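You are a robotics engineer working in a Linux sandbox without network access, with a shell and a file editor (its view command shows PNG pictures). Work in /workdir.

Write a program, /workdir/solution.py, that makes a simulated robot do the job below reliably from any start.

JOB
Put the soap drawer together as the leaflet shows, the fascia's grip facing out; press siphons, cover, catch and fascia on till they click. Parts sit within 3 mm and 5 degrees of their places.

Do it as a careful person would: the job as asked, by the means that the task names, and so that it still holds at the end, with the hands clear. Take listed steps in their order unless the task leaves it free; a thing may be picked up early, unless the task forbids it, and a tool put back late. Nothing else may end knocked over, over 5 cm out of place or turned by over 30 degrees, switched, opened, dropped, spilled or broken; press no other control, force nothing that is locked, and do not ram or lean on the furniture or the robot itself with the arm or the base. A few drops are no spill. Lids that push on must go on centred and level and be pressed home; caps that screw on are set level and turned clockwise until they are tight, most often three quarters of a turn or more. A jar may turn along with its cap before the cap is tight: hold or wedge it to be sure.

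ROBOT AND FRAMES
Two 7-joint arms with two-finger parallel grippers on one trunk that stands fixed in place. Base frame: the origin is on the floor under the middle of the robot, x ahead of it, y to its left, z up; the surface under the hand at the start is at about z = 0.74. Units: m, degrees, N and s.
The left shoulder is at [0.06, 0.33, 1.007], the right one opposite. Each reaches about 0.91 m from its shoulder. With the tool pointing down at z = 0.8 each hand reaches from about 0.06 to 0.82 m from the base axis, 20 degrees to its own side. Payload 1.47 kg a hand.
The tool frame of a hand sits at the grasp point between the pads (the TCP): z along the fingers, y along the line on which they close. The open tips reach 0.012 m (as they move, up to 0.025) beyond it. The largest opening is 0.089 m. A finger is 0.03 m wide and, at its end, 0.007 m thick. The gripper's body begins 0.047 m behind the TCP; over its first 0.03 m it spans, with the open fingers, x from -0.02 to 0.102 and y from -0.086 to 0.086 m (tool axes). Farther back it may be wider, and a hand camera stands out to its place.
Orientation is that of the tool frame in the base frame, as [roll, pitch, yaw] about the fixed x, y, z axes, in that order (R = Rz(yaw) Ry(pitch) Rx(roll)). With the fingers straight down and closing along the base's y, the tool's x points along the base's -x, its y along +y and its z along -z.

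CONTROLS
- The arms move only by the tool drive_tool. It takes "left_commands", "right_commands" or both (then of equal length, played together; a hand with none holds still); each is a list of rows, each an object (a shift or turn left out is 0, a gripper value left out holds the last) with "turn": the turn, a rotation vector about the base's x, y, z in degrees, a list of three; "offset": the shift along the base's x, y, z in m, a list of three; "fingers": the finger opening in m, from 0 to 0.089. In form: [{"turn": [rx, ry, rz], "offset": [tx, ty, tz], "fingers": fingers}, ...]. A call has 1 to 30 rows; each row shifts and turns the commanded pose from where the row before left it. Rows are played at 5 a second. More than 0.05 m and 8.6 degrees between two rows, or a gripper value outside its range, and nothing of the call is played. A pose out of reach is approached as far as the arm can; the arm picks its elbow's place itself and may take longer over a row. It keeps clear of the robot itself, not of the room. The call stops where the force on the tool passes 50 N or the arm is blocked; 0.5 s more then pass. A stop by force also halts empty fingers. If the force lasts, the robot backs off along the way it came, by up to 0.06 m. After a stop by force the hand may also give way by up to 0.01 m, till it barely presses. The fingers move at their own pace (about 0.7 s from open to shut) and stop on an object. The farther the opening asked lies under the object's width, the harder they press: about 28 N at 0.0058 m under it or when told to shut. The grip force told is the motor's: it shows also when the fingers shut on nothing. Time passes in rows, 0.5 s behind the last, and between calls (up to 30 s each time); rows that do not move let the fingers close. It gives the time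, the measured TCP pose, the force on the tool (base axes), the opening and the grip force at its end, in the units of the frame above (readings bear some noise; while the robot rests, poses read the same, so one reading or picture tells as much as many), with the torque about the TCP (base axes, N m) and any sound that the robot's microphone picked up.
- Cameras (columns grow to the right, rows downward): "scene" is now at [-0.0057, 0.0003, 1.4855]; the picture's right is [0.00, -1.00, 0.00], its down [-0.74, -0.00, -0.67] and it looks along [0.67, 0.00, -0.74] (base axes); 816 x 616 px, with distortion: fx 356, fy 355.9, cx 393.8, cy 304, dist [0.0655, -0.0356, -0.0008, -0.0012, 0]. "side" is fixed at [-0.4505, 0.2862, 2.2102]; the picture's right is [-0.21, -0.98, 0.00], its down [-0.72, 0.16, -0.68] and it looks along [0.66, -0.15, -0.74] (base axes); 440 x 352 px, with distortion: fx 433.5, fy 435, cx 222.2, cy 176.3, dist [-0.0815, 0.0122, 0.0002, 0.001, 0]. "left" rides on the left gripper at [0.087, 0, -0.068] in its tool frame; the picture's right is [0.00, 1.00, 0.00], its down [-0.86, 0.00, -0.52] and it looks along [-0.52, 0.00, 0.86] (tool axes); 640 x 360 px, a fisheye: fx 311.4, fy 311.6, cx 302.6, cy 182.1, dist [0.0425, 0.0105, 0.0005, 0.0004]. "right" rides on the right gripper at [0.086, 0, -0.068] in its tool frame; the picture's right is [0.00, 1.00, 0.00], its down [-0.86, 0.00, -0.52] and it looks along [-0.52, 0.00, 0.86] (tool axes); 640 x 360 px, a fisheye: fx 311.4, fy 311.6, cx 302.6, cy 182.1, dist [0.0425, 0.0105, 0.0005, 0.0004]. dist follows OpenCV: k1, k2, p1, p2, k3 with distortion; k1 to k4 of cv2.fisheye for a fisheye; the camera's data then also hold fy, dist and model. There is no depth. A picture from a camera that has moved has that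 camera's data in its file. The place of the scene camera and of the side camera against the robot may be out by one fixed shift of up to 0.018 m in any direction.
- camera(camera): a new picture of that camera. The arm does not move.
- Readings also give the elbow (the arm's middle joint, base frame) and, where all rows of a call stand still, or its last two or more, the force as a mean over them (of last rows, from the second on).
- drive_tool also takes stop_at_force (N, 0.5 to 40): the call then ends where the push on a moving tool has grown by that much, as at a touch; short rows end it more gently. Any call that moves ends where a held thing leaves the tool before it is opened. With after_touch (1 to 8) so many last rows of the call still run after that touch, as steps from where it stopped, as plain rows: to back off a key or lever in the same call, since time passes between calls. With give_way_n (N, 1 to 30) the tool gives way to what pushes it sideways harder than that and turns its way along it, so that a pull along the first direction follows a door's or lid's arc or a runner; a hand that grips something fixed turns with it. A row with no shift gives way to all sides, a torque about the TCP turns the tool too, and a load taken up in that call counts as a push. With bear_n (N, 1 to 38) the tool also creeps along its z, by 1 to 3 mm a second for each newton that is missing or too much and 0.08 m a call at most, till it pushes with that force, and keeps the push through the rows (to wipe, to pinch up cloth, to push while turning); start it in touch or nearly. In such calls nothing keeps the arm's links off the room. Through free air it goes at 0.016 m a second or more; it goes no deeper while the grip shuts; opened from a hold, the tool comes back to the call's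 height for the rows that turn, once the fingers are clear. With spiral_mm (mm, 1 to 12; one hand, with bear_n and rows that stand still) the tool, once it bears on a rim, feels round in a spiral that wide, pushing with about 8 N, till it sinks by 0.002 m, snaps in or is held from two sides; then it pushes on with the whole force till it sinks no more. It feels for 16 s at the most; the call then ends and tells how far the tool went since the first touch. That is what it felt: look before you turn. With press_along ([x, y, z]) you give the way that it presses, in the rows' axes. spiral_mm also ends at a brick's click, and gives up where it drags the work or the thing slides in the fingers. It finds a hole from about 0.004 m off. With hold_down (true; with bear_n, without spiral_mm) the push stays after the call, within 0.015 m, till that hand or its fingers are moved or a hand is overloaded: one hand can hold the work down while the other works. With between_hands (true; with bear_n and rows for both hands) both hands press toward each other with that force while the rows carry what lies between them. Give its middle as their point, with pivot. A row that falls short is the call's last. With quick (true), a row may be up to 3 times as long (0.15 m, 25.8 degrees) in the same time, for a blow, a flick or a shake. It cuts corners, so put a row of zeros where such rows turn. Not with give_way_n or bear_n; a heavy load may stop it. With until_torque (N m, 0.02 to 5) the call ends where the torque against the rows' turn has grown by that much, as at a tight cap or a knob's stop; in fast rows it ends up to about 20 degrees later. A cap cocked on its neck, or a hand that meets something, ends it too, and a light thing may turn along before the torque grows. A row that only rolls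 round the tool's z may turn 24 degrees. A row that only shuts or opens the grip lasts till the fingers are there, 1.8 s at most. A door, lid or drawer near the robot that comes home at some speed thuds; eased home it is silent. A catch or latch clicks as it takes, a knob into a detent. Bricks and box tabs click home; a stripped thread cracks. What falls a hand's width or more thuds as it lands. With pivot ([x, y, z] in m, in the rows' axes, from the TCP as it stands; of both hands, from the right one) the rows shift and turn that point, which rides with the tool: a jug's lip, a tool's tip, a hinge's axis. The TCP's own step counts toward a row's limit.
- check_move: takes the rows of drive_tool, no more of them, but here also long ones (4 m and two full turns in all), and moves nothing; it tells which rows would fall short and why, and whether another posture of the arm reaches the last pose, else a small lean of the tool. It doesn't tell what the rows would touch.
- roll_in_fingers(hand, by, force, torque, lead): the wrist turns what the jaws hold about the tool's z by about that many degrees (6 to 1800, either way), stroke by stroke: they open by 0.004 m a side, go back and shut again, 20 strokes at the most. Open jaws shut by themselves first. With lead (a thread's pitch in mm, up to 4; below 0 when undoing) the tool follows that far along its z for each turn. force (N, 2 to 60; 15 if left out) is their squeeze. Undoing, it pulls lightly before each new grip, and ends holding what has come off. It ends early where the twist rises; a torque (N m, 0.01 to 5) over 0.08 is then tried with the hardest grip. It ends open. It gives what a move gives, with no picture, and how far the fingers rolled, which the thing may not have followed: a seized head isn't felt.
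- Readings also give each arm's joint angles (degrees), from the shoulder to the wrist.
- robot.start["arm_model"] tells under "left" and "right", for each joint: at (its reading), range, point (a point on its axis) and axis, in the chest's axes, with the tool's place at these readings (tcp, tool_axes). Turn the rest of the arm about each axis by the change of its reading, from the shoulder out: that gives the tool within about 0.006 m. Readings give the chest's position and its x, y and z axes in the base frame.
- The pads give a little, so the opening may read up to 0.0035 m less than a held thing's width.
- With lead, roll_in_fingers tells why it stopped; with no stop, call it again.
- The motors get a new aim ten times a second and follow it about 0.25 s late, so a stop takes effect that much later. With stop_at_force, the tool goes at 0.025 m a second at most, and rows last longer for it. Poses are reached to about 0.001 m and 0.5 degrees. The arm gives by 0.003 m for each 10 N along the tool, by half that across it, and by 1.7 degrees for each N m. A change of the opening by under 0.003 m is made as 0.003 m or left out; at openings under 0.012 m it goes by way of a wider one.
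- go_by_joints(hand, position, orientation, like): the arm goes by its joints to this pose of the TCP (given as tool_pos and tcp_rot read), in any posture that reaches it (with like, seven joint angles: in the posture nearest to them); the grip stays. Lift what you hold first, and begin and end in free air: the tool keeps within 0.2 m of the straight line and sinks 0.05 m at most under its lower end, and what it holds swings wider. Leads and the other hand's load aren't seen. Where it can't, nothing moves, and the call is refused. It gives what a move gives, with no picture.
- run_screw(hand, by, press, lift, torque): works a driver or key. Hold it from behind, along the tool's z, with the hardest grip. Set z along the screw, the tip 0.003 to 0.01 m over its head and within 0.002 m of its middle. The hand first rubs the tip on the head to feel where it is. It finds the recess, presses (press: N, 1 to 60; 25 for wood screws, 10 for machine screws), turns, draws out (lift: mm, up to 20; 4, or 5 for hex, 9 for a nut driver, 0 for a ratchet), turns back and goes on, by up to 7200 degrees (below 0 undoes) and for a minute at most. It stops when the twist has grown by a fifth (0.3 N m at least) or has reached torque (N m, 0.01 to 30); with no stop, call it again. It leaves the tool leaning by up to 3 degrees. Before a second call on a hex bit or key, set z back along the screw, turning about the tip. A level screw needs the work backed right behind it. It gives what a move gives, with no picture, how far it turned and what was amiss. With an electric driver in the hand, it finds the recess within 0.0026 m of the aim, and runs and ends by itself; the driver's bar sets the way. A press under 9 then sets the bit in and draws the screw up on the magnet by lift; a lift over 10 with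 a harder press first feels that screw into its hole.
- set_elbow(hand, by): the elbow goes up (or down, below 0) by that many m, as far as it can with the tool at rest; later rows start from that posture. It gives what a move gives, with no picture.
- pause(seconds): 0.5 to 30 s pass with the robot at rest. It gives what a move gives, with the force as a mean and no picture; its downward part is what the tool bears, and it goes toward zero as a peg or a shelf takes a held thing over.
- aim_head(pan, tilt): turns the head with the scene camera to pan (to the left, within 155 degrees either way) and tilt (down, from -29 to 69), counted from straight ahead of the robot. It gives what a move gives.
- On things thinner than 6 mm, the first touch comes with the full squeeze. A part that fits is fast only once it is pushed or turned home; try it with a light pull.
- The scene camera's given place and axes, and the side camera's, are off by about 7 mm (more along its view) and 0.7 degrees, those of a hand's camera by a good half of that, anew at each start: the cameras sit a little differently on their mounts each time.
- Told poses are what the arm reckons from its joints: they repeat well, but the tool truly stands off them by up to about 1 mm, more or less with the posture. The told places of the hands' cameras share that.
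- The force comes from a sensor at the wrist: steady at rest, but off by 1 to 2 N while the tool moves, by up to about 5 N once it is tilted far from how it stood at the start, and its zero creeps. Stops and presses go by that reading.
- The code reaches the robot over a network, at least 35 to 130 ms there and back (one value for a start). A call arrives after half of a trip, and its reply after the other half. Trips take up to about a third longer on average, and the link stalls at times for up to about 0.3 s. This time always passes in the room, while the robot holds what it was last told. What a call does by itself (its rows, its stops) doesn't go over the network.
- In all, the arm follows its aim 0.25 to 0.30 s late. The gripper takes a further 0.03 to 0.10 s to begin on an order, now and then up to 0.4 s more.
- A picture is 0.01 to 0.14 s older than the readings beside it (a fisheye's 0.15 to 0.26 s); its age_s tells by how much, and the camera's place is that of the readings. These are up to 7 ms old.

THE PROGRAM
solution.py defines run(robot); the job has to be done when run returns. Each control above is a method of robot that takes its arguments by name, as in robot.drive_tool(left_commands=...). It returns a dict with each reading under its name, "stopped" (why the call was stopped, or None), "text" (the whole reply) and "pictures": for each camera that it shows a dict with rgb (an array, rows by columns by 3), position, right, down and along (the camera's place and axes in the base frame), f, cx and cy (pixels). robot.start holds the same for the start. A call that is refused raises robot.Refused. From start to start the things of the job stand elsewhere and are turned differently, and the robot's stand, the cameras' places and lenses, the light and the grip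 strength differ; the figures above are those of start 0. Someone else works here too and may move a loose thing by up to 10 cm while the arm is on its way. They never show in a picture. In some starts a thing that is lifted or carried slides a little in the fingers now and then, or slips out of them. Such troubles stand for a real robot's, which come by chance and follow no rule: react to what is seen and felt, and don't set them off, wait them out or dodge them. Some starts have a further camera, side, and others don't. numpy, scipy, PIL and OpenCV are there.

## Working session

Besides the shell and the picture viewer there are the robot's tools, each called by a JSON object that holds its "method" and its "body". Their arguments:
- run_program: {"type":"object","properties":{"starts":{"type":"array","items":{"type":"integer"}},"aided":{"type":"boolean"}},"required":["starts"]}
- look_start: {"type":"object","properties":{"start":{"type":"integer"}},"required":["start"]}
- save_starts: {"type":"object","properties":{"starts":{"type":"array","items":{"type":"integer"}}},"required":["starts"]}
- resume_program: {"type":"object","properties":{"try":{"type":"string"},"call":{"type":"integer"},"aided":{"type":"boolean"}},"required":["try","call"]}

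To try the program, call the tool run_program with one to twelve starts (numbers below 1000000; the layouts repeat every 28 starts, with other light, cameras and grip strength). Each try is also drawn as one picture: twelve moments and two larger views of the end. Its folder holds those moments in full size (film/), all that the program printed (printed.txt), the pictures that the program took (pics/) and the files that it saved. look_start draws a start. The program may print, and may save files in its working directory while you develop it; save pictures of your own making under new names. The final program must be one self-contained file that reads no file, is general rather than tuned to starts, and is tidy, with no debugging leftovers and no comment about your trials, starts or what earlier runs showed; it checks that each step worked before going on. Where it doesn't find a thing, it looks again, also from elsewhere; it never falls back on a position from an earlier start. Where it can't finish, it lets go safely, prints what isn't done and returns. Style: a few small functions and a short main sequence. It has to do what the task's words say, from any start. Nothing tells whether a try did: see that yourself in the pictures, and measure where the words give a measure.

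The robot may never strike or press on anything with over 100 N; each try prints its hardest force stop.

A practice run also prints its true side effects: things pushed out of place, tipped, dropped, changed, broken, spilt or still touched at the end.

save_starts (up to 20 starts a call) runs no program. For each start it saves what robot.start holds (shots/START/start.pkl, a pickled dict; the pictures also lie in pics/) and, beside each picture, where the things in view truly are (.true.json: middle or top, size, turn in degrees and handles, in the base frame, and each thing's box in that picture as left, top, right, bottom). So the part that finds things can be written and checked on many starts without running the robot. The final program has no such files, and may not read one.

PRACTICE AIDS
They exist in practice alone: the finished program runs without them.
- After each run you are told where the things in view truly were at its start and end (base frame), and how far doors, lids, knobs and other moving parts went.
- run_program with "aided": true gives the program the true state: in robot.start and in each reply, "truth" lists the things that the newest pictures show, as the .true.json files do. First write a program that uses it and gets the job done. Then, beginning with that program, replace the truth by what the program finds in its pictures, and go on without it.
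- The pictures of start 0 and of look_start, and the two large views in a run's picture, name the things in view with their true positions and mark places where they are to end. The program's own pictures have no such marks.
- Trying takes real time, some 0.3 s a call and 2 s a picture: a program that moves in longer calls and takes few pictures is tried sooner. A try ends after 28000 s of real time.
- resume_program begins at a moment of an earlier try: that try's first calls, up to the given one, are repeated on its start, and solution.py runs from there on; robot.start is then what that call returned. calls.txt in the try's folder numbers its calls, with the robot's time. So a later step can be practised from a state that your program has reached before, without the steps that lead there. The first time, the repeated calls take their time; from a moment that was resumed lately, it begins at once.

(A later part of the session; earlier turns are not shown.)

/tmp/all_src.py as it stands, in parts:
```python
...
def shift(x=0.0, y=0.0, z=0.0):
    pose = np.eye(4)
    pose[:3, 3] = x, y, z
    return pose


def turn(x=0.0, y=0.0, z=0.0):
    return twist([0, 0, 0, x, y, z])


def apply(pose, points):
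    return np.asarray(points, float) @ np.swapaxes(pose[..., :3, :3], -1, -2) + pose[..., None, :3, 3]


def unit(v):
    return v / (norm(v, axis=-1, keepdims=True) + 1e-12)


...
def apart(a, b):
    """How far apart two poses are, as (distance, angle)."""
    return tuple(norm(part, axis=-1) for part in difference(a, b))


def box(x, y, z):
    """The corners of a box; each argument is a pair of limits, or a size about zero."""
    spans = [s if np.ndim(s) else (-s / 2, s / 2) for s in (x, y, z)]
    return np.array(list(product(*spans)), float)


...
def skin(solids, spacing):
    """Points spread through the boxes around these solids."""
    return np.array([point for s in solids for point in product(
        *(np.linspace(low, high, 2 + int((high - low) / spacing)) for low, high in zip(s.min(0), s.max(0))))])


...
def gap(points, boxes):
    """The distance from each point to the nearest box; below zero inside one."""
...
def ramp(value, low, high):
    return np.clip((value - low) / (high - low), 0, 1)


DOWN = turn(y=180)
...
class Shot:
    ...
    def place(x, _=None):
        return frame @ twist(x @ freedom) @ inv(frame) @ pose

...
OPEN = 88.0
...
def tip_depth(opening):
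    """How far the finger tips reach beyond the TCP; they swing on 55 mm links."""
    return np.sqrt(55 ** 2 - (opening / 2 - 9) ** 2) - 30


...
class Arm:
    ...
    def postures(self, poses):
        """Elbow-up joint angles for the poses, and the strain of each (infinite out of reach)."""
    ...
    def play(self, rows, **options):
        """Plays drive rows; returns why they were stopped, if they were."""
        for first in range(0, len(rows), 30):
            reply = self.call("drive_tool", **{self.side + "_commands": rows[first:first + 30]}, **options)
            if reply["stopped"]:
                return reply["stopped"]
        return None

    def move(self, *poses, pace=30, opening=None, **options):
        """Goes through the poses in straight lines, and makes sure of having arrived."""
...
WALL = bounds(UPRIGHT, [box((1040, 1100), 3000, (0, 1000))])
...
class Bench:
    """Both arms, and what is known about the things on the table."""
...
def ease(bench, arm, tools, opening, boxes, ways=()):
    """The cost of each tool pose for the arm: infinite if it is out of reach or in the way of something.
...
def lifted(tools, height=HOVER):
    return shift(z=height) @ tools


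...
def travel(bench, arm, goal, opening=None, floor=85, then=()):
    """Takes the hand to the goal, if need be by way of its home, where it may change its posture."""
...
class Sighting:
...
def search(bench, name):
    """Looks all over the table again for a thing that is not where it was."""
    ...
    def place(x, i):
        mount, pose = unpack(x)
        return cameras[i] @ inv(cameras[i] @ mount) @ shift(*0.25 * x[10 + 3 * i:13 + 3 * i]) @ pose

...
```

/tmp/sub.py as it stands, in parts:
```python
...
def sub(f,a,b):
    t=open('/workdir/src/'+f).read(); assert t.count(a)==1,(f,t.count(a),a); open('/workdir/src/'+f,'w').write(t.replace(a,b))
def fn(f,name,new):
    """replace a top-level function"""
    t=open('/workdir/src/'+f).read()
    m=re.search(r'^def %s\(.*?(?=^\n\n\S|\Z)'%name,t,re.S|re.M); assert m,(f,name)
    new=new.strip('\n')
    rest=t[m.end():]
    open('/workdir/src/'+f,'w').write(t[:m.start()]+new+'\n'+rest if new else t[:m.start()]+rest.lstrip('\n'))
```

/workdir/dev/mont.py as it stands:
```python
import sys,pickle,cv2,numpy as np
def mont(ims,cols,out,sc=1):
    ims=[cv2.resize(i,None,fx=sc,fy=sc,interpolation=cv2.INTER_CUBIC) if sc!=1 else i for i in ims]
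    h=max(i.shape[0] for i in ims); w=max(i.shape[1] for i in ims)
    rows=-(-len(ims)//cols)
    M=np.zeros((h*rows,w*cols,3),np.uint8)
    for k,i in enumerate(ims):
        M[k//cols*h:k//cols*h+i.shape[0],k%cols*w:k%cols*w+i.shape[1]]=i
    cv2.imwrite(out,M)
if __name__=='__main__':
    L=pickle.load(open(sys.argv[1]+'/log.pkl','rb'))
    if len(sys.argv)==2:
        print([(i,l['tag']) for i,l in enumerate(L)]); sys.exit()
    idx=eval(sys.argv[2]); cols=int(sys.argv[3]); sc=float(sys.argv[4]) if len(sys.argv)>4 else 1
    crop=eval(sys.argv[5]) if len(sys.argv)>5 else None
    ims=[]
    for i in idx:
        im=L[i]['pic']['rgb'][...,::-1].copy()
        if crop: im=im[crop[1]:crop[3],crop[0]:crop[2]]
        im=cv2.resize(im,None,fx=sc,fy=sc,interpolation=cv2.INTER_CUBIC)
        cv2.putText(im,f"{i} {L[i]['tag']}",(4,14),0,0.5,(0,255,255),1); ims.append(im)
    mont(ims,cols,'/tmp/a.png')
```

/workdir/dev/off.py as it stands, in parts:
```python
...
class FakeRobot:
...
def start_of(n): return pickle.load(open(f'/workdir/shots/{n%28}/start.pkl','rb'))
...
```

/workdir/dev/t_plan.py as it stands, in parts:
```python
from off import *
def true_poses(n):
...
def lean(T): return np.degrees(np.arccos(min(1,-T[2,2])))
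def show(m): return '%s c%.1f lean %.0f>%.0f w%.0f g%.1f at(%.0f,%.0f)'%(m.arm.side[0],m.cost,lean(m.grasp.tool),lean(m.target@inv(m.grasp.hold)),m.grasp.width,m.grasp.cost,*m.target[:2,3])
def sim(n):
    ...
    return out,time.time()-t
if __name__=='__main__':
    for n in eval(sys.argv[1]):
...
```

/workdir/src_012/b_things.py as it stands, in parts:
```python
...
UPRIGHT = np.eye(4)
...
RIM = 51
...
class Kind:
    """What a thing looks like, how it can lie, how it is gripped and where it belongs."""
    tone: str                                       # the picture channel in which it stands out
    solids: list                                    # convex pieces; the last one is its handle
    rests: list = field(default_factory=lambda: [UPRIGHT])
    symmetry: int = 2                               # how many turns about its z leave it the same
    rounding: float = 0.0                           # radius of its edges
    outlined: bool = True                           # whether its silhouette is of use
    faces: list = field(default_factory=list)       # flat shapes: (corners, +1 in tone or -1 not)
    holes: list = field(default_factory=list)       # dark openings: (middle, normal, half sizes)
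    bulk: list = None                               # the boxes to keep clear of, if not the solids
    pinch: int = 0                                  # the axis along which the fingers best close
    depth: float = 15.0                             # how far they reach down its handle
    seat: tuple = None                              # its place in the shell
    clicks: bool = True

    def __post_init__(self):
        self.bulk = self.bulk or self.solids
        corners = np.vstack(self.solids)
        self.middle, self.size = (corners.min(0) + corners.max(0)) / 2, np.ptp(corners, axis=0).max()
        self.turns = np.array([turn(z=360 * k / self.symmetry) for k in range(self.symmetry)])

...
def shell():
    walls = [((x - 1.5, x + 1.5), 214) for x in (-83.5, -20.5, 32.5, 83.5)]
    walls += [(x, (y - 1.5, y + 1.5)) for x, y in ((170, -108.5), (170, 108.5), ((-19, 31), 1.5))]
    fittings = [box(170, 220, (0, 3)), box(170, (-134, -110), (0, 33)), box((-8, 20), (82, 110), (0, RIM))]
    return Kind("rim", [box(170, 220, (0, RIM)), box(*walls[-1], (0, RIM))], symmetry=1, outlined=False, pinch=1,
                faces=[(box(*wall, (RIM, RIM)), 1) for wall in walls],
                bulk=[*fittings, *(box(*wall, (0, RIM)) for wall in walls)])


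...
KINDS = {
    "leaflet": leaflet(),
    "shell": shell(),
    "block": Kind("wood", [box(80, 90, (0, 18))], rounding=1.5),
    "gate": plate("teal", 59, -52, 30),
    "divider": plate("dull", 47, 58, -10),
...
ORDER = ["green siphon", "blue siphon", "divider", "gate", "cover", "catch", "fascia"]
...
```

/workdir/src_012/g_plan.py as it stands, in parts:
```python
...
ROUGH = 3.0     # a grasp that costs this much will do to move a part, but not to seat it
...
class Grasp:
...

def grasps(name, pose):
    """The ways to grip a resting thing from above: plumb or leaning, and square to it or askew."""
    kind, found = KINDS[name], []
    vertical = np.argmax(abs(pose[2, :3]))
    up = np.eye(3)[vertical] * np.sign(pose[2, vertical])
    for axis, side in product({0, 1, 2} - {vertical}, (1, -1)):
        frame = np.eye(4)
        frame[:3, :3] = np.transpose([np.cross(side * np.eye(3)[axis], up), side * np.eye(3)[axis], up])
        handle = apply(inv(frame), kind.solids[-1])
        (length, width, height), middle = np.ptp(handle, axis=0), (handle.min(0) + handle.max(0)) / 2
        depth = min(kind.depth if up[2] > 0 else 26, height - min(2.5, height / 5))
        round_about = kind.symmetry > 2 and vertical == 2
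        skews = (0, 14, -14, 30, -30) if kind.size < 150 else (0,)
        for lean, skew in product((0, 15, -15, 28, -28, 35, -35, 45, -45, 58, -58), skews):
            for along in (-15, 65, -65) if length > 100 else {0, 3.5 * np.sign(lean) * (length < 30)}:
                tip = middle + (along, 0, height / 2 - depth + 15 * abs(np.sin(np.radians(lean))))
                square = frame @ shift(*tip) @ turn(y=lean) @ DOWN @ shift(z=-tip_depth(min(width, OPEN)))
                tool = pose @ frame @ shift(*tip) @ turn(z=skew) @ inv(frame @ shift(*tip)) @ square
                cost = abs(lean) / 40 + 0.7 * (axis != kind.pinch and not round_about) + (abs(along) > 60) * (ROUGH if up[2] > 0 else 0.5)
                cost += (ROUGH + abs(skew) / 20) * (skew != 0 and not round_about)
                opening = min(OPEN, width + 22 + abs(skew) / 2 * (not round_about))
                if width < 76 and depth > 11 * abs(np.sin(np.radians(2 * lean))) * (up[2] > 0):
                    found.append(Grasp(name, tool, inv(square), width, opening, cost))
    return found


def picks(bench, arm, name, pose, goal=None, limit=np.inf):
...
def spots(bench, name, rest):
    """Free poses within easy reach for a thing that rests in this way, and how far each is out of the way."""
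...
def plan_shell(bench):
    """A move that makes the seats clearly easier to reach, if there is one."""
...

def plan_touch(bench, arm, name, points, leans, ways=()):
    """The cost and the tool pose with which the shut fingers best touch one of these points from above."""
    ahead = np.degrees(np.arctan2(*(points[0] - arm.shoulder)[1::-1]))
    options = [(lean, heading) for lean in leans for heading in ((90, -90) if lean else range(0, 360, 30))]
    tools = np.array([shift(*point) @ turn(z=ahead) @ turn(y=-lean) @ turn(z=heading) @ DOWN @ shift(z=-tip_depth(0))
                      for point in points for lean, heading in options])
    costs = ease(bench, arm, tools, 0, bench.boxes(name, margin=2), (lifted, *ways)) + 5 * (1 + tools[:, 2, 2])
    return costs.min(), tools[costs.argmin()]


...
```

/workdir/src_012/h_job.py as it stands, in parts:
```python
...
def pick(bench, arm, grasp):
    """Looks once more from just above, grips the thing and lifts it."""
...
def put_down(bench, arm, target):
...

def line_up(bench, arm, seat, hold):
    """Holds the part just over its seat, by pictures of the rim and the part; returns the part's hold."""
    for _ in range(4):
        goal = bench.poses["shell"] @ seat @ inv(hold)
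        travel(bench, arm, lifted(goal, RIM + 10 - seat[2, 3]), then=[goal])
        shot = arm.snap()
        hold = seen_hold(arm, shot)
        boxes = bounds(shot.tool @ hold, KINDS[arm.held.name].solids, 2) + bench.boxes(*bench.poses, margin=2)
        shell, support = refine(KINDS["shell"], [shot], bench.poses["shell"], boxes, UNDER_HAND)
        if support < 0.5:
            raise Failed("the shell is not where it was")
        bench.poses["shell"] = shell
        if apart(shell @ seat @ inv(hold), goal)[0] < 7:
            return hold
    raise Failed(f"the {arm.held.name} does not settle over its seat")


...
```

```bash
cd /workdir; python3 - <<'EOF'
import re,glob
picks=0
for d in sorted(glob.glob('runs/0*_start*')):
    try: L=open(d+'/log.txt').read().splitlines(); t=open(d+'/replies.txt').read()
    except: continue
    picks+=sum(bool(re.search(r'\] (MOVE|INSERT|HAND)',l)) for l in L)
    calls={int(c.split()[0]):c for c in re.split(r'^#(?=\d)',t,flags=re.M)[1:]}
    for i,l in enumerate(L):
        if 'slipped' in l:
            clk,c=map(int,re.match(r'\[ *(\d+)\|c(\d+)',l).groups())
            act=[x for x in L[:i] if re.search(r'\] (MOVE|INSERT|HAND)',x)][-1]
            k=max(k for k in calls if k<=c and "_commands': 1}" in calls[k].split('\n')[0])
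            ks=[k for k in sorted(calls) if k<=c and "_commands': 1}" in calls[k].split('\n')[0]]
            t0=float(re.search(r'clock: ([\d.]+)',calls[ks[-1]]).group(1))
            nxt=[x for x in L[i:] if 'see '+l.split('the ')[1].split(' slipped')[0] in x and 'true' in x][:1]
            print(d[5:],act.split('] ')[1][:22],'| after %.0fs'%(clk-t0),'|',nxt and nxt[0].split('true')[-1])
print(picks)
EOF
```

```text
011_start28 MOVE green siphon r c2 | after 2s | (592 -221 12 y4 t90)
011_start33 MOVE green siphon r c3 | after 7s | (565 -434 12 y155 t90)
011_start33 INSERT gate l c0.5 lea | after 2s | (552 -68 38 y-77 t0)
011_start44 INSERT green siphon r  | after 5s | (520 -389 12 y44 t90)
011_start44 INSERT divider l c0.4  | after 5s | (553 64 3 y-94 t88)
011_start52 HAND l c3.2 lean 28>44 | after 4s | (787 180 11 y-103 t87)
012_start56 MOVE catch r c3.1 lean | after 8s | (513 -148 13 y-146 t0)
012_start58 INSERT green siphon l  | after 4s | (621 49 12 y-44 t90)
012_start58 INSERT divider l c0.8  | after 4s | (669 215 18 y74 t104)
012_start60 MOVE catch r c2.5 lean | after 6s | (543 -277 9 y18 t90)
012_start77 MOVE blue siphon l c2. | after 3s | (538 449 10 y17 t90)
264
```

```bash
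cd /workdir; python3 dev/mont.py runs/012_start67 | tr -d "' " | cut -c1-900; python3 dev/mont.py runs/012_start67 "range(46,54)" 2
```

```text
[(0,survey),(1,survey),(2,survey),(3,survey),(4,calibrate),(5,calibrate),(6,calibrate),(7,calibrate),(8,calibrate),(9,calibrate),(10,calibrate),(11,calibrate),(12,locate),(13,pick),(14,locate),(15,pick),(16,line_up),(17,<lambda>),(18,locate),(19,pick),(20,locate),(21,pick),(22,line_up),(23,<lambda>),(24,locate),(25,pick),(26,line_up),(27,<lambda>),(28,sits),(29,locate),(30,locate),(31,locate),(32,pick),(33,line_up),(34,<lambda>),(35,sits),(36,locate),(37,pick),(38,line_up),(39,<lambda>),(40,locate),(41,pick),(42,locate),(43,pick),(44,line_up),(45,<lambda>),(46,locate),(47,pick),(48,hand_over),(49,hand_over),(50,locate),(51,pick),(52,line_up),(53,<lambda>)]
```

View /tmp/a.png

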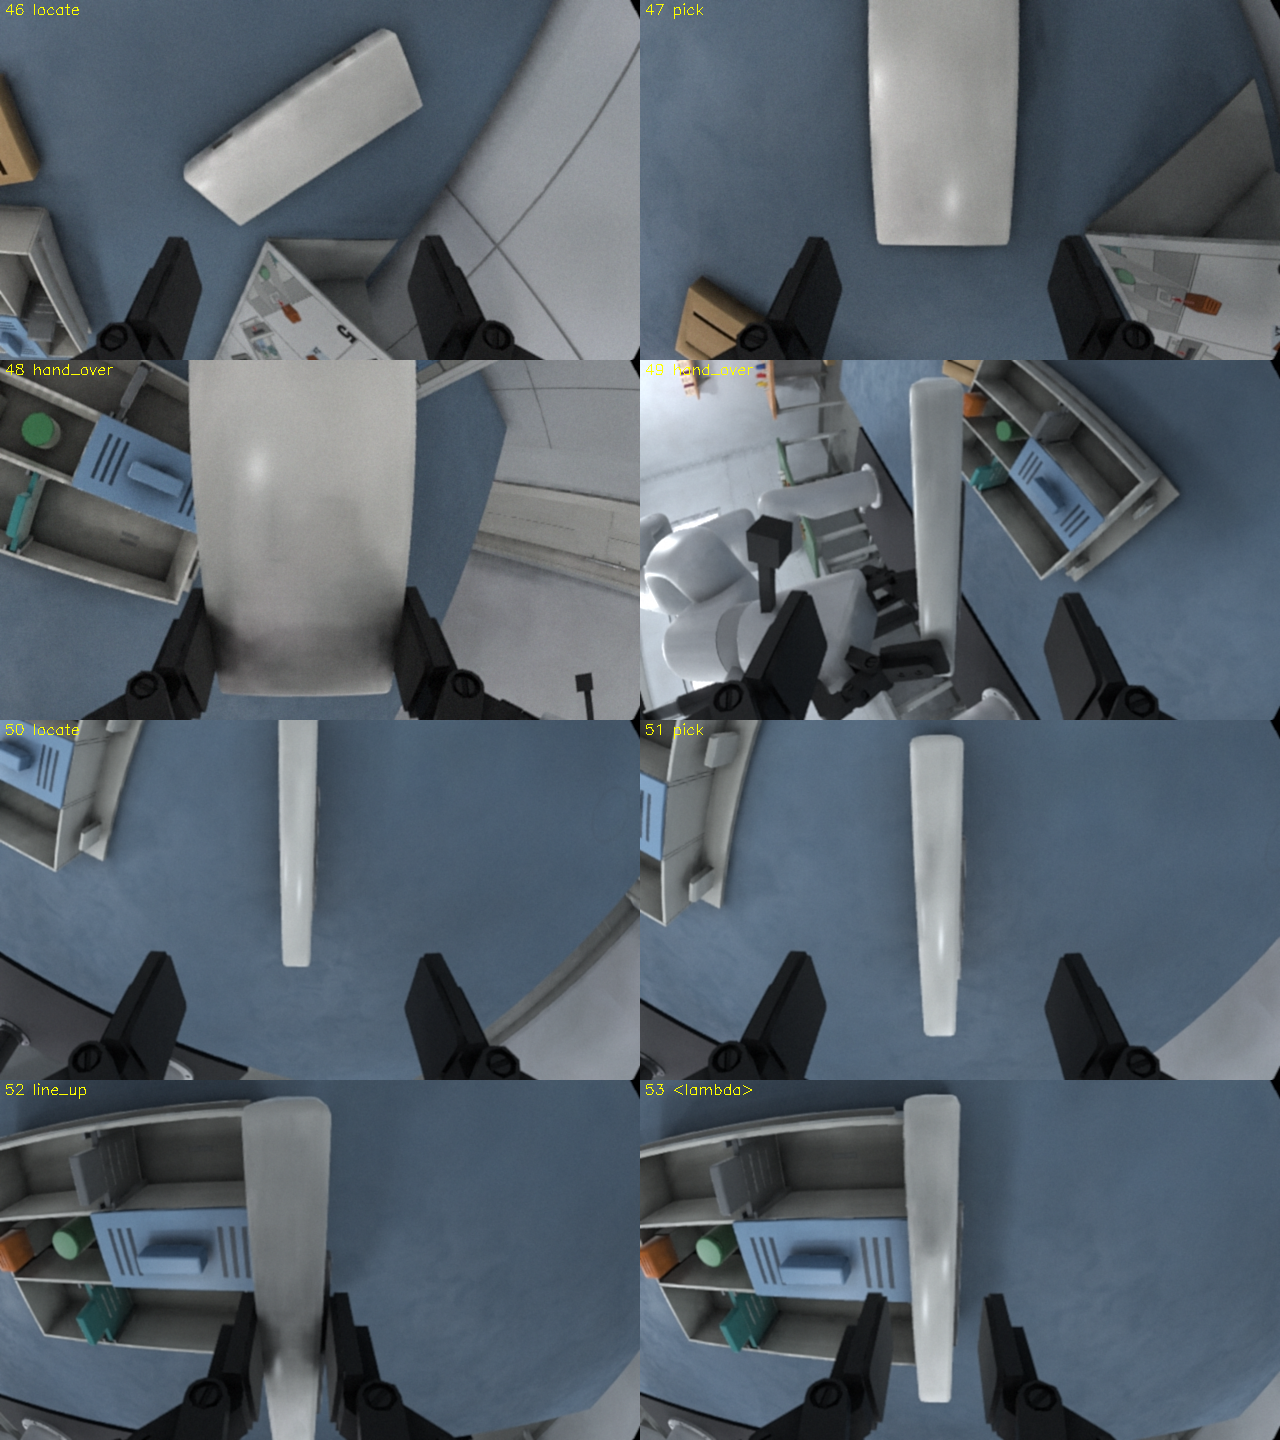

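```bash
cd /workdir; ls runs/012_start63/film | tail -5; python3 - <<'EOF'
import cv2,glob,numpy as np
ims=[]
for s,c in((63,(330,330,470,440)),(57,(340,330,480,440)),(65,(300,260,440,370))):
    f=sorted(glob.glob(f'runs/012_start{s}/film/*'))
    f=[x for x in f if 'scene' in x or True]
    im=cv2.imread(f[11]); print(f[11],im.shape)
    ims.append(cv2.resize(im[c[1]:c[3],c[0]:c[2]],None,fx=4,fy=4,interpolation=cv2.INTER_CUBIC))
cv2.imwrite('/tmp/a.png',np.hstack(ims))
EOF
```

```text
07_282s.png
08_350s.png
09_459s.png
10_581s.png
11_700s.png
runs/012_start63/film/11_700s.png (400, 640, 3)
runs/012_start57/film/11_1088s.png (400, 640, 3)
runs/012_start65/film/11_675s.png (400, 640, 3)Traceback (most recent call last):
  File "<stdin>", line 8, in <module>
    return _nx.concatenate(arrs, 1, dtype=dtype, casting=casting)
           ~~~~~~~~~~~~~~~^^^^^^^^^^^^^^^^^^^^^^^^^^^^^^^^^^^^^^^
ValueError: all the input array dimensions except for the concatenation axis must match exactly, but along dimension 0, the array at index 0 has size 280 and the array at index 2 has size 440
```

View /tmp/a.png

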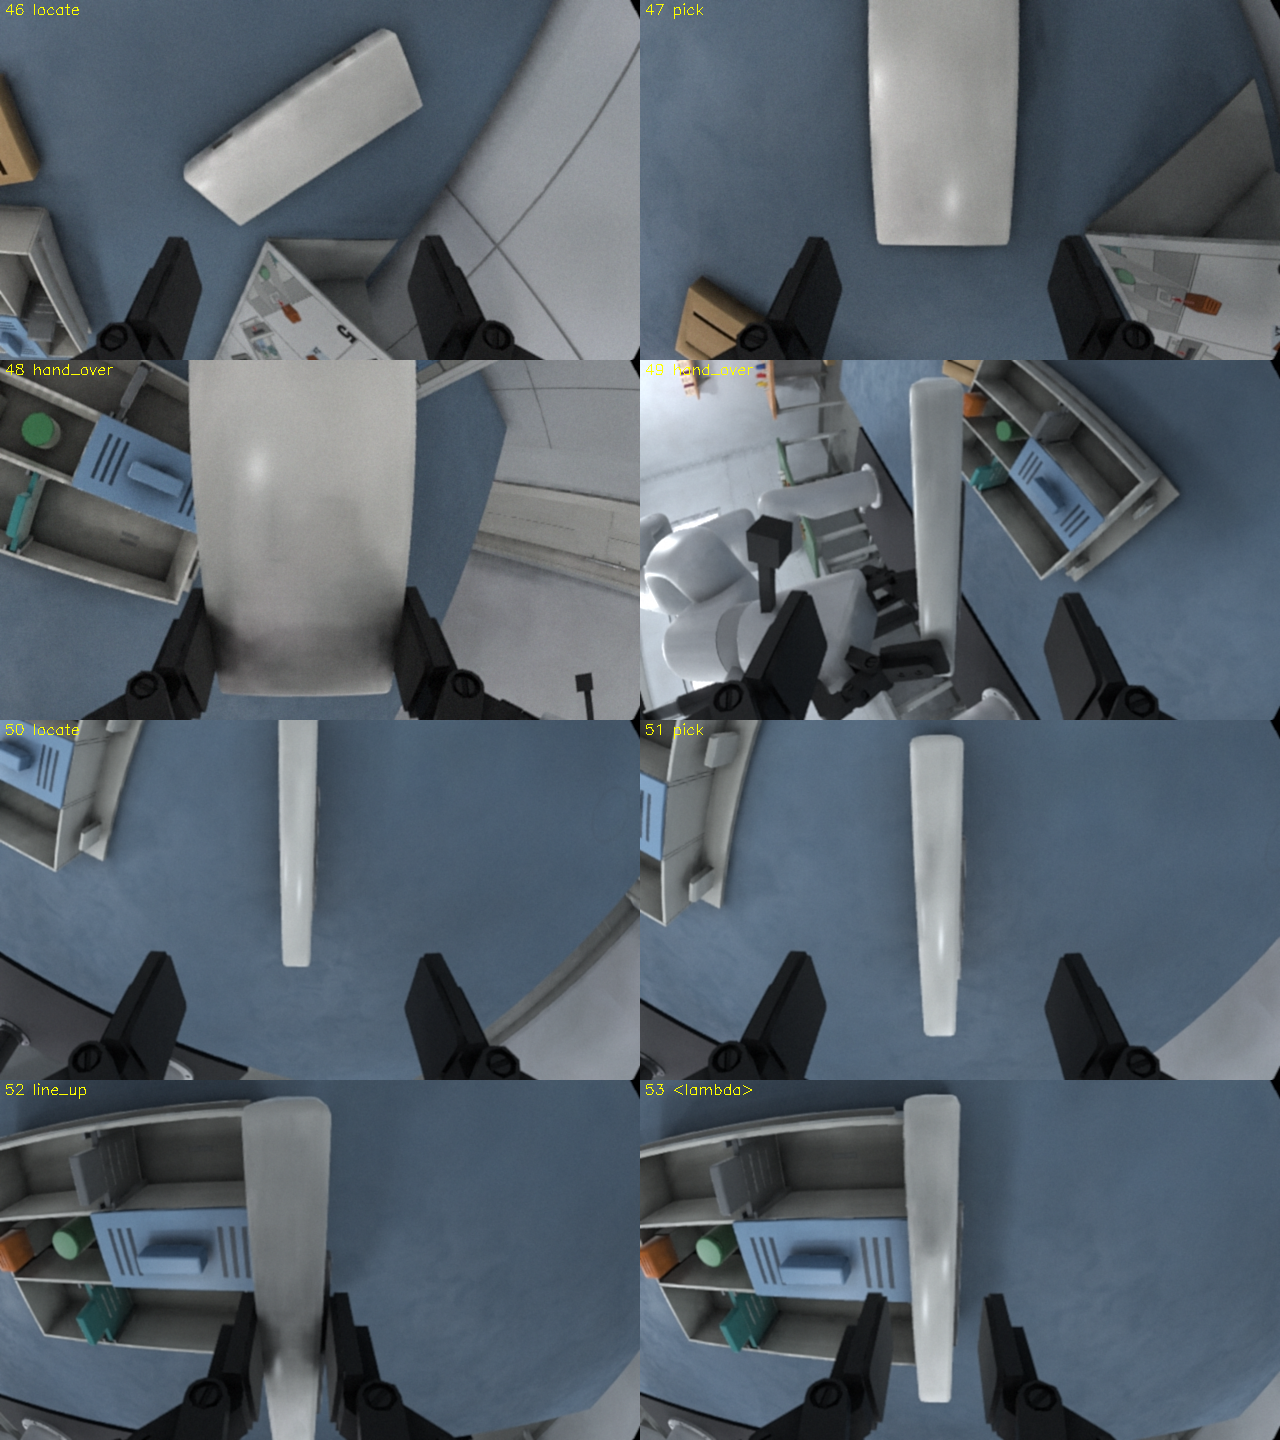

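```bash
cd /workdir/dev; grep -A12 "_commands': 4}" ../runs/012_start57/replies.txt | grep -E "wrist_force|ft_torque|width" | head -12; cat > /tmp/e1.py <<'EOF'
exec(open('/tmp/sub.py').read())
sub('b_things.py','''    solids: list                                    # convex pieces; the last one is its handle
''','''    solids: list                                    # convex pieces
''')
sub('b_things.py','''    pinch: int = 0 ''','''    handles: list = None                            # where to grip it, if not by its solids; the last is best
    pinch: int = 0 ''')
sub('b_things.py','''        self.bulk = self.bulk or self.solids
''','''        self.bulk, self.handles = self.bulk or self.solids, self.handles or self.solids
''')
sub('b_things.py','''    return Kind("rim", [box(170, 220, (0, RIM)), box(*walls[-1], (0, RIM))], symmetry=1, outlined=False, pinch=1,
''','''    handles = [box(*wall, (0, RIM)) for wall in (((-85, -82), (-45, 5)), ((82, 85), (15, 65)), walls[-1])]
    return Kind("rim", [box(170, 220, (0, RIM))], symmetry=1, outlined=False, handles=handles, pinch=1,
''')
fn('g_plan.py','grasps','''
def grasps(name, pose):
    """The ways to grip a resting thing from above: plumb or leaning, and square to it or askew."""
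    kind, found = KINDS[name], []
    vertical = np.argmax(abs(pose[2, :3]))
    up = np.eye(3)[vertical] * np.sign(pose[2, vertical])
    for corners, axis, side in product(kind.handles, {0, 1, 2} - {vertical}, (1, -1)):
        frame = np.eye(4)
        frame[:3, :3] = np.transpose([np.cross(side * np.eye(3)[axis], up), side * np.eye(3)[axis], up])
        handle = apply(inv(frame), corners)
        (length, width, height), middle = np.ptp(handle, axis=0), (handle.min(0) + handle.max(0)) / 2
        depth = min(kind.depth if up[2] > 0 else 26, height - min(2.5, height / 5))
        round_about = kind.symmetry > 2 and vertical == 2
        skews = (0, 14, -14, 30, -30) if kind.size < 150 else (0,)
        for lean, skew in product((0, 15, -15, 28, -28, 35, -35, 45, -45, 58, -58), skews):
            for along in (-15, 65, -65) if length > 150 else {0, 3.5 * np.sign(lean) * (length < 30)}:
                tip = middle + (along, 0, height / 2 - depth + 15 * abs(np.sin(np.radians(lean))))
                square = frame @ shift(*tip) @ turn(y=lean) @ DOWN @ shift(z=-tip_depth(min(width, OPEN)))
                tool = pose @ frame @ shift(*tip) @ turn(z=skew) @ inv(frame @ shift(*tip)) @ square
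                cost = abs(lean) / 40 + 0.7 * (axis != kind.pinch and not round_about) + (abs(along) > 60) * (ROUGH if up[2] > 0 else 0.5)
                cost += (ROUGH + abs(skew) / 20) * (skew != 0 and not round_about) + ROUGH * (corners is not kind.handles[-1])
                opening = min(OPEN, width + 22 + abs(skew) / 2 * (not round_about))
                if width < min(76, 8 * length) and depth > 11 * abs(np.sin(np.radians(2 * lean))) * (up[2] > 0):
                    found.append(Grasp(name, tool, inv(square), width, opening, cost))
    return found
'''.replace('min(76, 8 * length)','(9 if name == "shell" else 76)'))
sub('g_plan.py','''def plan_touch(''','''def plan_tipping(bench):
    """An arm, a grasp on the shell, and the tool's way as it tips the shell out over a free place."""
    pose, body, options = bench.poses["shell"], KINDS["shell"].solids[0], []
    places, extra = spots(bench, "fascia", UPRIGHT)
    extra = extra + ramp(apart(places, pose)[0], 330, 230)
    boxes = bench.boxes("shell", margin=10)
    for arm in bench.arms:
        leaning = [(cost + 8 * -grasp.tool[2, 2], grasp) for cost, grasp in picks(bench, arm, "shell", pose)]
        for cost, grasp in sorted(leaning, key=lambda pick: pick[0])[:4]:
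            ahead = inv(grasp.hold)[:3, 2] * (1, 1, 0)
            lip = np.append(-np.sign(ahead.round(2)[:2]) * body.max(0)[:2], RIM)
            tilts = [turn(*angle * unit(np.cross(lip, (0, 0, -1)))) @ shift(*-lip) for angle in range(0, 151, 25)]
            shells = places[:, None] @ [lifted(tilt, 45 - apply(tilt, body)[:, 2].min()) for tilt in tilts]
            tools = shells @ inv(grasp.hold)
            costs = cost + extra + ease(bench, arm, np.vstack(tools), 3, boxes).reshape(len(places), -1).mean(1)
            costs[gap(apply(shells, skin([body], 40)), boxes + WALL).min((1, 2)) < 0] = np.inf
            options.append((costs.min(), arm, grasp, tools[costs.argmin()]))
    cost, *plan = min(options, key=lambda option: option[0], default=[np.inf])
    return plan if np.isfinite(cost) else None


def plan_touch(''')
sub('h_job.py','''def line_up(''','''def tip_out(bench, arm, grasp, way):
    """Tips a part that has fallen into the shell out on the table, and stands the shell back."""
    pick(bench, arm, grasp)
    travel(bench, arm, way[0], floor=45, then=way[1:])
    arm.move(*way[1:])
    arm.play([{"offset": [0, 0, step]} for step in (0.02, -0.02) * 3])
    arm.move(*way[-2::-1])
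    put_down(bench, arm, arm.held.origin)


def line_up(''')
EOF
python3 /tmp/e1.py; bash build.sh; cat > /tmp/t.py <<'EOF'
exec(open('/workdir/dev/t_plan.py').read().split("if __name__")[0].replace('from off import *',"exec(open('/workdir/dev/off.py').read())"))
for n in eval(sys.argv[1]):
    b=Bench(FakeRobot(start_of(n))); b.poses=true_poses(n)
    m=plan_shell(b)
    if m: b.poses['shell']=m.target
    for stage in (0,5):
        for name in ORDER[:stage]: b.seated[name]=shift(*KINDS[name].seat); b.poses.pop(name)
        t=time.time(); p=plan_tipping(b)
        if not p: print(n,stage,'none'); continue
        arm,g,way=p; j,s=arm.postures(way)
        print(n,stage,'%.1fs'%(time.time()-t),arm.side,'lean %.0f'%lean(g.tool),'at',inv(g.hold)[:3,3].round(),'end',way[-1][:3,3].round(),way[-1][:3,2].round(1),'up %.2f'%(way[-1]@g.hold)[2,2],'strain',s.round(1),'q5',j[:,4].round(),'q6',j[:,5].round())
EOF
python3 - "[0,5,7,11,14]" < /tmp/t.py
```

```text
left_wrist_force: [0.1, 0.1, -4.0]
left_ft_torque: [-0.04, 0.03, -0.01]
left_width: 0.0028
right_wrist_force: [0.5, -0.2, 0.1]
left_wrist_force: [0.1, 0.0, -0.7]
left_ft_torque: [0.03, -0.01, 0.0]
left_width: 0.0128
right_wrist_force: [0.3, 0.1, -0.1]
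left_wrist_force: [0.2, -0.2, -0.1]
left_ft_torque: [0.03, 0.03, 0.01]
left_width: 0.0876
right_wrist_force: [0.5, -0.1, -0.2]
1682 solution.py
0 0 none
0 5 3.9s left lean 0 at [-84. -20.  60.] end [584. 532. 105.] [ 0. -0. -1.] up 1.00 strain [0. 0. 0. 0. 0. 0. 0.] q5 [0. 0. 0. 0. 0. 0. 0.] q6 [51. 51. 51. 51. 51. 51. 51.]
5 0 none
5 5 none
7 0 none
7 5 none
11 0 none
11 5 none
14 0 none
14 5 none
```

```bash
cd /workdir/dev; cat > /tmp/t2.py <<'EOF'
exec(open('/workdir/dev/t_plan.py').read().split("if __name__")[0].replace('from off import *',"exec(open('/workdir/dev/off.py').read())"))
for n in (0,5):
    b=Bench(FakeRobot(start_of(n))); b.poses=true_poses(n)
    m=plan_shell(b)
    if m: b.poses['shell']=m.target
    for stage in (0,5):
        for name in ORDER[:stage]: b.seated[name]=shift(*KINDS[name].seat); b.poses.pop(name)
        for arm in b.arms:
            print(n,stage,arm.side,[(round(c,1),round(lean(g.tool)),int(inv(g.hold)[0,3])) for c,g in picks(b,arm,'shell',b.poses['shell'])])
# how far can the tool pitch up
arm=b.arms[0]
for head in (0,45,90,135,180,-45,-90):
  for camside in (0,180):
    tools=np.array([shift(480,200,170)@turn(z=head)@turn(y=-a)@turn(z=camside)@DOWN for a in (-45,0,45,75,90,105,120)])
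    j,s=arm.postures(tools); print(head,camside,s.round(1),j[:,4].round(),j[:,5].round())
EOF
python3 - < /tmp/t2.py
```

```text
0 0 left [(np.float64(0.2), 0, 6), (np.float64(0.4), 0, 5), (np.float64(0.6), 15, 12), (np.float64(0.6), 15, 0), (np.float64(0.7), 15, 0), (np.float64(0.8), 15, 12), (np.float64(1.0), 28, -5), (np.float64(1.0), 28, 17), (np.float64(1.1), 28, -5), (np.float64(1.2), 35, -8), (np.float64(1.2), 35, -8), (np.float64(1.3), 35, 20), (np.float64(1.3), 28, 17), (np.float64(1.5), 45, -11), (np.float64(1.5), 45, -11), (np.float64(1.6), 35, 20), (np.float64(1.6), 45, 23), (np.float64(2.0), 45, 23), (np.float64(2.3), 58, 26), (np.float64(2.3), 58, -14), (np.float64(2.5), 58, 26), (np.float64(2.6), 58, -14), (np.float64(3.9), 0, -83), (np.float64(3.9), 0, 83), (np.float64(4.2), 0, -83), (np.float64(4.3), 15, -83), (np.float64(4.3), 15, -83), (np.float64(4.3), 15, 83), (np.float64(4.3), 15, 83), (np.float64(4.6), 0, 83), (np.float64(4.6), 15, -83), (np.float64(4.6), 28, 83), (np.float64(4.7), 15, 83), (np.float64(4.7), 15, -83), (np.float64(4.8), 28, -83), (np.float64(4.8), 35, 83), (np.float64(4.9), 28, -83), (np.float64(5.0), 28, -83), (np.float64(5.1), 35, -83), (np.float64(5.1), 45, 83), (np.float64(5.2), 28, 83), (np.float64(5.3), 35, -83), (np.float64(5.4), 28, -83), (np.float64(5.5), 15, 83), (np.float64(5.5), 28, 83), (np.float64(5.5), 45, -83), (np.float64(5.7), 35, 83), (np.float64(5.7), 45, -83), (np.float64(5.9), 28, 83), (np.float64(5.9), 35, 83), (np.float64(6.0), 35, 83), (np.float64(6.0), 58, 83), (np.float64(6.2), 45, 83), (np.float64(6.3), 58, -83), (np.float64(6.5), 58, -83), (np.float64(6.7), 45, 83), (np.float64(6.8), 58, 83), (np.float64(6.9), 45, 83), (np.float64(10.3), 58, 83), (np.float64(10.3), 58, 83)]
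0 0 right [(np.float64(0.2), 0, 6), (np.float64(0.5), 0, 5), (np.float64(0.5), 15, 0), (np.float64(0.6), 15, 12), (np.float64(0.9), 15, 0), (np.float64(0.9), 15, 12), (np.float64(1.0), 28, -5), (np.float64(1.1), 28, 17), (np.float64(1.3), 35, -8), (np.float64(1.3), 28, -5), (np.float64(1.5), 28, 17), (np.float64(1.5), 35, -8), (np.float64(1.7), 45, -11), (np.float64(1.9), 45, -11), (np.float64(2.2), 58, -14), (np.float64(2.6), 58, -14), (np.float64(3.9), 0, 83), (np.float64(3.9), 0, -83), (np.float64(4.0), 0, -83), (np.float64(4.1), 0, 83), (np.float64(4.2), 15, -83), (np.float64(4.2), 15, 83), (np.float64(4.3), 15, 83), (np.float64(4.4), 15, -83), (np.float64(4.5), 15, -83), (np.float64(4.5), 15, 83), (np.float64(4.5), 15, 83), (np.float64(4.5), 15, -83), (np.float64(4.6), 28, 83), (np.float64(4.7), 28, -83), (np.float64(4.8), 28, -83), (np.float64(5.0), 35, 83), (np.float64(5.0), 28, 83), (np.float64(5.0), 28, -83), (np.float64(5.0), 28, -83), (np.float64(5.1), 35, -83), (np.float64(5.3), 35, 83), (np.float64(5.4), 35, -83), (np.float64(5.7), 45, -83), (np.float64(5.9), 45, 83), (np.float64(6.0), 45, -83), (np.float64(6.3), 45, 83), (np.float64(6.5), 58, -83), (np.float64(6.9), 58, -83), (np.float64(9.1), 58, 83), (np.float64(9.3), 58, 83)]
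0 5 left [(np.float64(3.9), 0, -83), (np.float64(3.9), 0, 83), (np.float64(4.2), 0, -83), (np.float64(4.3), 15, -83), (np.float64(4.3), 15, -83), (np.float64(4.3), 15, 83), (np.float64(4.3), 15, 83), (np.float64(4.6), 0, 83), (np.float64(4.6), 15, -83), (np.float64(4.7), 15, 83), (np.float64(4.7), 15, -83), (np.float64(4.8), 28, 83), (np.float64(4.9), 28, -83), (np.float64(4.9), 28, -83), (np.float64(5.1), 28, -83), (np.float64(5.2), 35, 83), (np.float64(5.2), 28, 83), (np.float64(5.4), 35, -83), (np.float64(5.4), 28, -83), (np.float64(5.5), 15, 83), (np.float64(5.5), 28, 83), (np.float64(5.6), 35, -83), (np.float64(5.7), 35, 83), (np.float64(5.9), 35, 83), (np.float64(6.0), 28, 83), (np.float64(6.4), 35, 83), (np.float64(6.7), 45, 83), (np.float64(6.9), 45, 83), (np.float64(10.3), 58, 83), (np.float64(10.3), 58, 83)]
0 5 right [(np.float64(3.9), 0, 83), (np.float64(3.9), 0, -83), (np.float64(4.0), 0, -83), (np.float64(4.1), 0, 83), (np.float64(4.2), 15, -83), (np.float64(4.2), 15, 83), (np.float64(4.3), 15, 83), (np.float64(4.4), 15, -83), (np.float64(4.5), 15, -83), (np.float64(4.5), 15, 83), (np.float64(4.5), 15, 83), (np.float64(4.5), 15, -83), (np.float64(4.6), 28, 83), (np.float64(4.8), 28, -83), (np.float64(4.8), 28, -83), (np.float64(5.0), 35, 83), (np.float64(5.0), 28, 83), (np.float64(5.0), 28, -83), (np.float64(5.2), 28, -83), (np.float64(5.3), 35, 83), (np.float64(5.4), 35, -83), (np.float64(5.8), 35, -83), (np.float64(5.9), 45, 83), (np.float64(6.3), 45, 83), (np.float64(9.1), 58, 83), (np.float64(9.3), 58, 83)]
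5 0 left [(np.float64(0.2), 0, 5), (np.float64(0.6), 15, 12), (np.float64(0.6), 0, 6), (np.float64(0.6), 15, 0), (np.float64(0.9), 15, 12), (np.float64(1.0), 28, 17), (np.float64(1.1), 15, 0), (np.float64(1.3), 35, 20), (np.float64(1.3), 28, 17), (np.float64(1.6), 35, 20), (np.float64(1.8), 45, 23), (np.float64(2.0), 45, 23), (np.float64(2.4), 58, 26), (np.float64(2.7), 58, 26), (np.float64(3.8), 0, 83), (np.float64(3.8), 0, -83), (np.float64(4.1), 0, 83), (np.float64(4.1), 0, -83), (np.float64(4.2), 15, 83), (np.float64(4.2), 15, -83), (np.float64(4.2), 15, 83), (np.float64(4.4), 15, 83), (np.float64(4.5), 15, -83), (np.float64(4.5), 15, 83), (np.float64(4.6), 28, -83), (np.float64(4.6), 28, 83), (np.float64(4.7), 28, 83), (np.float64(4.8), 28, 83), (np.float64(4.8), 35, -83), (np.float64(4.8), 35, 83), (np.float64(4.9), 28, -83), (np.float64(4.9), 35, 83), (np.float64(5.0), 35, 83), (np.float64(5.1), 28, 83), (np.float64(5.2), 35, -83), (np.float64(5.2), 45, -83), (np.float64(5.2), 45, 83), (np.float64(5.3), 45, 83), (np.float64(5.4), 35, 83), (np.float64(5.4), 45, 83), (np.float64(5.6), 45, -83), (np.float64(5.8), 45, 83), (np.float64(5.9), 58, -83), (np.float64(6.1), 58, -83), (np.float64(6.5), 58, 83), (np.float64(6.8), 58, 83)]
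5 0 right [(np.float64(0.1), 0, 6), (np.float64(0.5), 0, 5), (np.float64(0.5), 15, 0), (np.float64(0.5), 15, 12), (np.float64(0.9), 15, 0), (np.float64(0.9), 28, -5), (np.float64(0.9), 15, 12), (np.float64(0.9), 28, 17), (np.float64(1.1), 35, 20), (np.float64(1.1), 35, -8), (np.float64(1.2), 28, -5), (np.float64(1.3), 28, 17), (np.float64(1.4), 35, -8), (np.float64(1.5), 45, -11), (np.float64(1.5), 35, 20), (np.float64(1.6), 45, 23), (np.float64(1.7), 45, -11), (np.float64(1.9), 58, -14), (np.float64(2.0), 45, 23), (np.float64(2.3), 58, -14), (np.float64(4.0), 0, -83), (np.float64(4.0), 0, 83), (np.float64(4.1), 0, 83), (np.float64(4.2), 15, 83), (np.float64(4.4), 15, -83), (np.float64(4.4), 15, 83), (np.float64(4.4), 15, -83), (np.float64(4.4), 15, 83), (np.float64(4.7), 28, 83), (np.float64(4.8), 15, 83), (np.float64(5.0), 28, -83), (np.float64(5.0), 28, -83), (np.float64(5.0), 28, 83), (np.float64(5.1), 15, -83), (np.float64(5.1), 0, -83), (np.float64(5.2), 35, 83), (np.float64(5.5), 35, 83), (np.float64(5.6), 35, -83), (np.float64(5.6), 35, -83), (np.float64(5.8), 45, 83), (np.float64(6.1), 45, 83), (np.float64(6.7), 58, 83), (np.float64(6.8), 45, -83), (np.float64(7.1), 58, 83), (np.float64(7.3), 45, -83), (np.float64(8.9), 58, -83), (np.float64(9.2), 58, -83)]
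5 5 left [(np.float64(3.8), 0, 83), (np.float64(3.8), 0, -83), (np.float64(4.1), 0, 83), (np.float64(4.1), 0, -83), (np.float64(4.2), 15, 83), (np.float64(4.2), 15, -83), (np.float64(4.2), 15, 83), (np.float64(4.4), 15, 83), (np.float64(4.5), 15, -83), (np.float64(4.5), 15, 83), (np.float64(4.7), 28, -83), (np.float64(4.7), 28, 83), (np.float64(4.7), 28, 83), (np.float64(4.9), 28, 83), (np.float64(5.0), 35, 83), (np.float64(5.0), 28, -83), (np.float64(5.1), 28, 83), (np.float64(5.2), 35, -83), (np.float64(5.2), 35, 83), (np.float64(5.3), 35, 83), (np.float64(5.4), 35, 83), (np.float64(5.4), 45, 83), (np.float64(5.5), 35, -83), (np.float64(5.8), 45, 83), (np.float64(6.5), 58, 83), (np.float64(6.8), 58, 83)]
5 5 right [(np.float64(4.0), 0, -83), (np.float64(4.0), 0, 83), (np.float64(4.1), 0, 83), (np.float64(4.2), 15, 83), (np.float64(4.4), 15, -83), (np.float64(4.4), 15, 83), (np.float64(4.4), 15, -83), (np.float64(4.4), 15, 83), (np.float64(4.7), 28, 83), (np.float64(4.8), 15, 83), (np.float64(5.0), 28, 83), (np.float64(5.1), 15, -83), (np.float64(5.1), 28, -83), (np.float64(5.1), 28, -83), (np.float64(5.1), 0, -83), (np.float64(5.2), 35, 83), (np.float64(5.5), 35, 83), (np.float64(5.8), 45, 83), (np.float64(5.9), 35, -83), (np.float64(5.9), 35, -83), (np.float64(6.1), 45, 83), (np.float64(6.7), 58, 83), (np.float64(7.1), 58, 83)]
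0 0 [1.1 1.3 0.9 2.8 5.2 5.7 3.4] [   1.   -0. -102. -144. -145. -138. -120.] [108.  53.   9.  50.  79. 104. 117.]
0 180 [0.  0.  0.9 3.3 inf inf 3.6] [   9.   -0. -102. -144. -145. -131. -114.] [108.  53.   9.  51.  79.  96. 108.]
45 0 [0.1 0.  0.2 0.4 0.5 0.5 0.5] [ 30.  -0. -60. -80. -83. -85. -85.] [ 90.  53.  54.  78.  91. 104. 115.]
45 180 [0.1 0.  0.2 0.6 1.2 1.9 inf] [ 30.  -0. -60. -80. -83. -84. -84.] [ 90.  53.  54.  78.  91. 103. 113.]
90 0 [0.2 0.  0.1 0.1 0.2 0.2 0.3] [ 53.  -0. -35. -46. -52. -58. -67.] [ 62.  53.  84. 106. 116. 126. 138.]
90 180 [0.2 0.  0.1 0.2 0.3 0.3 0.4] [ 53.  -0. -35. -46. -51. -57. -66.] [ 62.  53.  84. 106. 116. 126. 137.]
135 0 [0.6 0.  0.  1.3 inf inf inf] [ 87.  -0. -14. -23. -27.  67. 151.] [ 20.  53. 105. 140. 157. 219. 179.]
135 180 [0.6 0.4 0.7 1.6 inf inf inf] [ 86.   0.  -9. -19. -26.  67. 151.] [ 20.  53. 104. 139. 157. 219. 179.]
180 0 [0.9 0.  0.  inf inf inf inf] [-102.   -0.    9.   15.  138.  -81. -162.] [  9.  53. 108. 150. 178. 210. 177.]
180 180 [0.9 1.3 1.1 inf inf inf inf] [-102.   -0.    1.    8.  141.  -80. -162.] [  9.  53. 108. 150. 178. 210. 177.]
-45 0 [0.7 0.4 0.6 1.7 1.9 1.4 0.9] [ -9.   0.  86. 124. 126. 121. 112.] [104.  53.  20.  57.  81. 102. 115.]
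-45 180 [0.  0.  0.6 1.8 inf inf inf] [-14.  -0.  87. 124. 126. 118. 106.] [105.  53.  20.  57.  81.  95. 106.]
-90 0 [0.1 0.  0.2 0.3 0.4 0.4 0.4] [-35.  -0.  53.  70.  74.  77.  79.] [ 84.  53.  62.  84.  96. 107. 119.]
-90 180 [0.1 0.  0.2 0.4 0.8 1.2 1.6] [-35.  -0.  53.  70.  73.  75.  76.] [ 84.  53.  62.  84.  95. 105. 114.]
```

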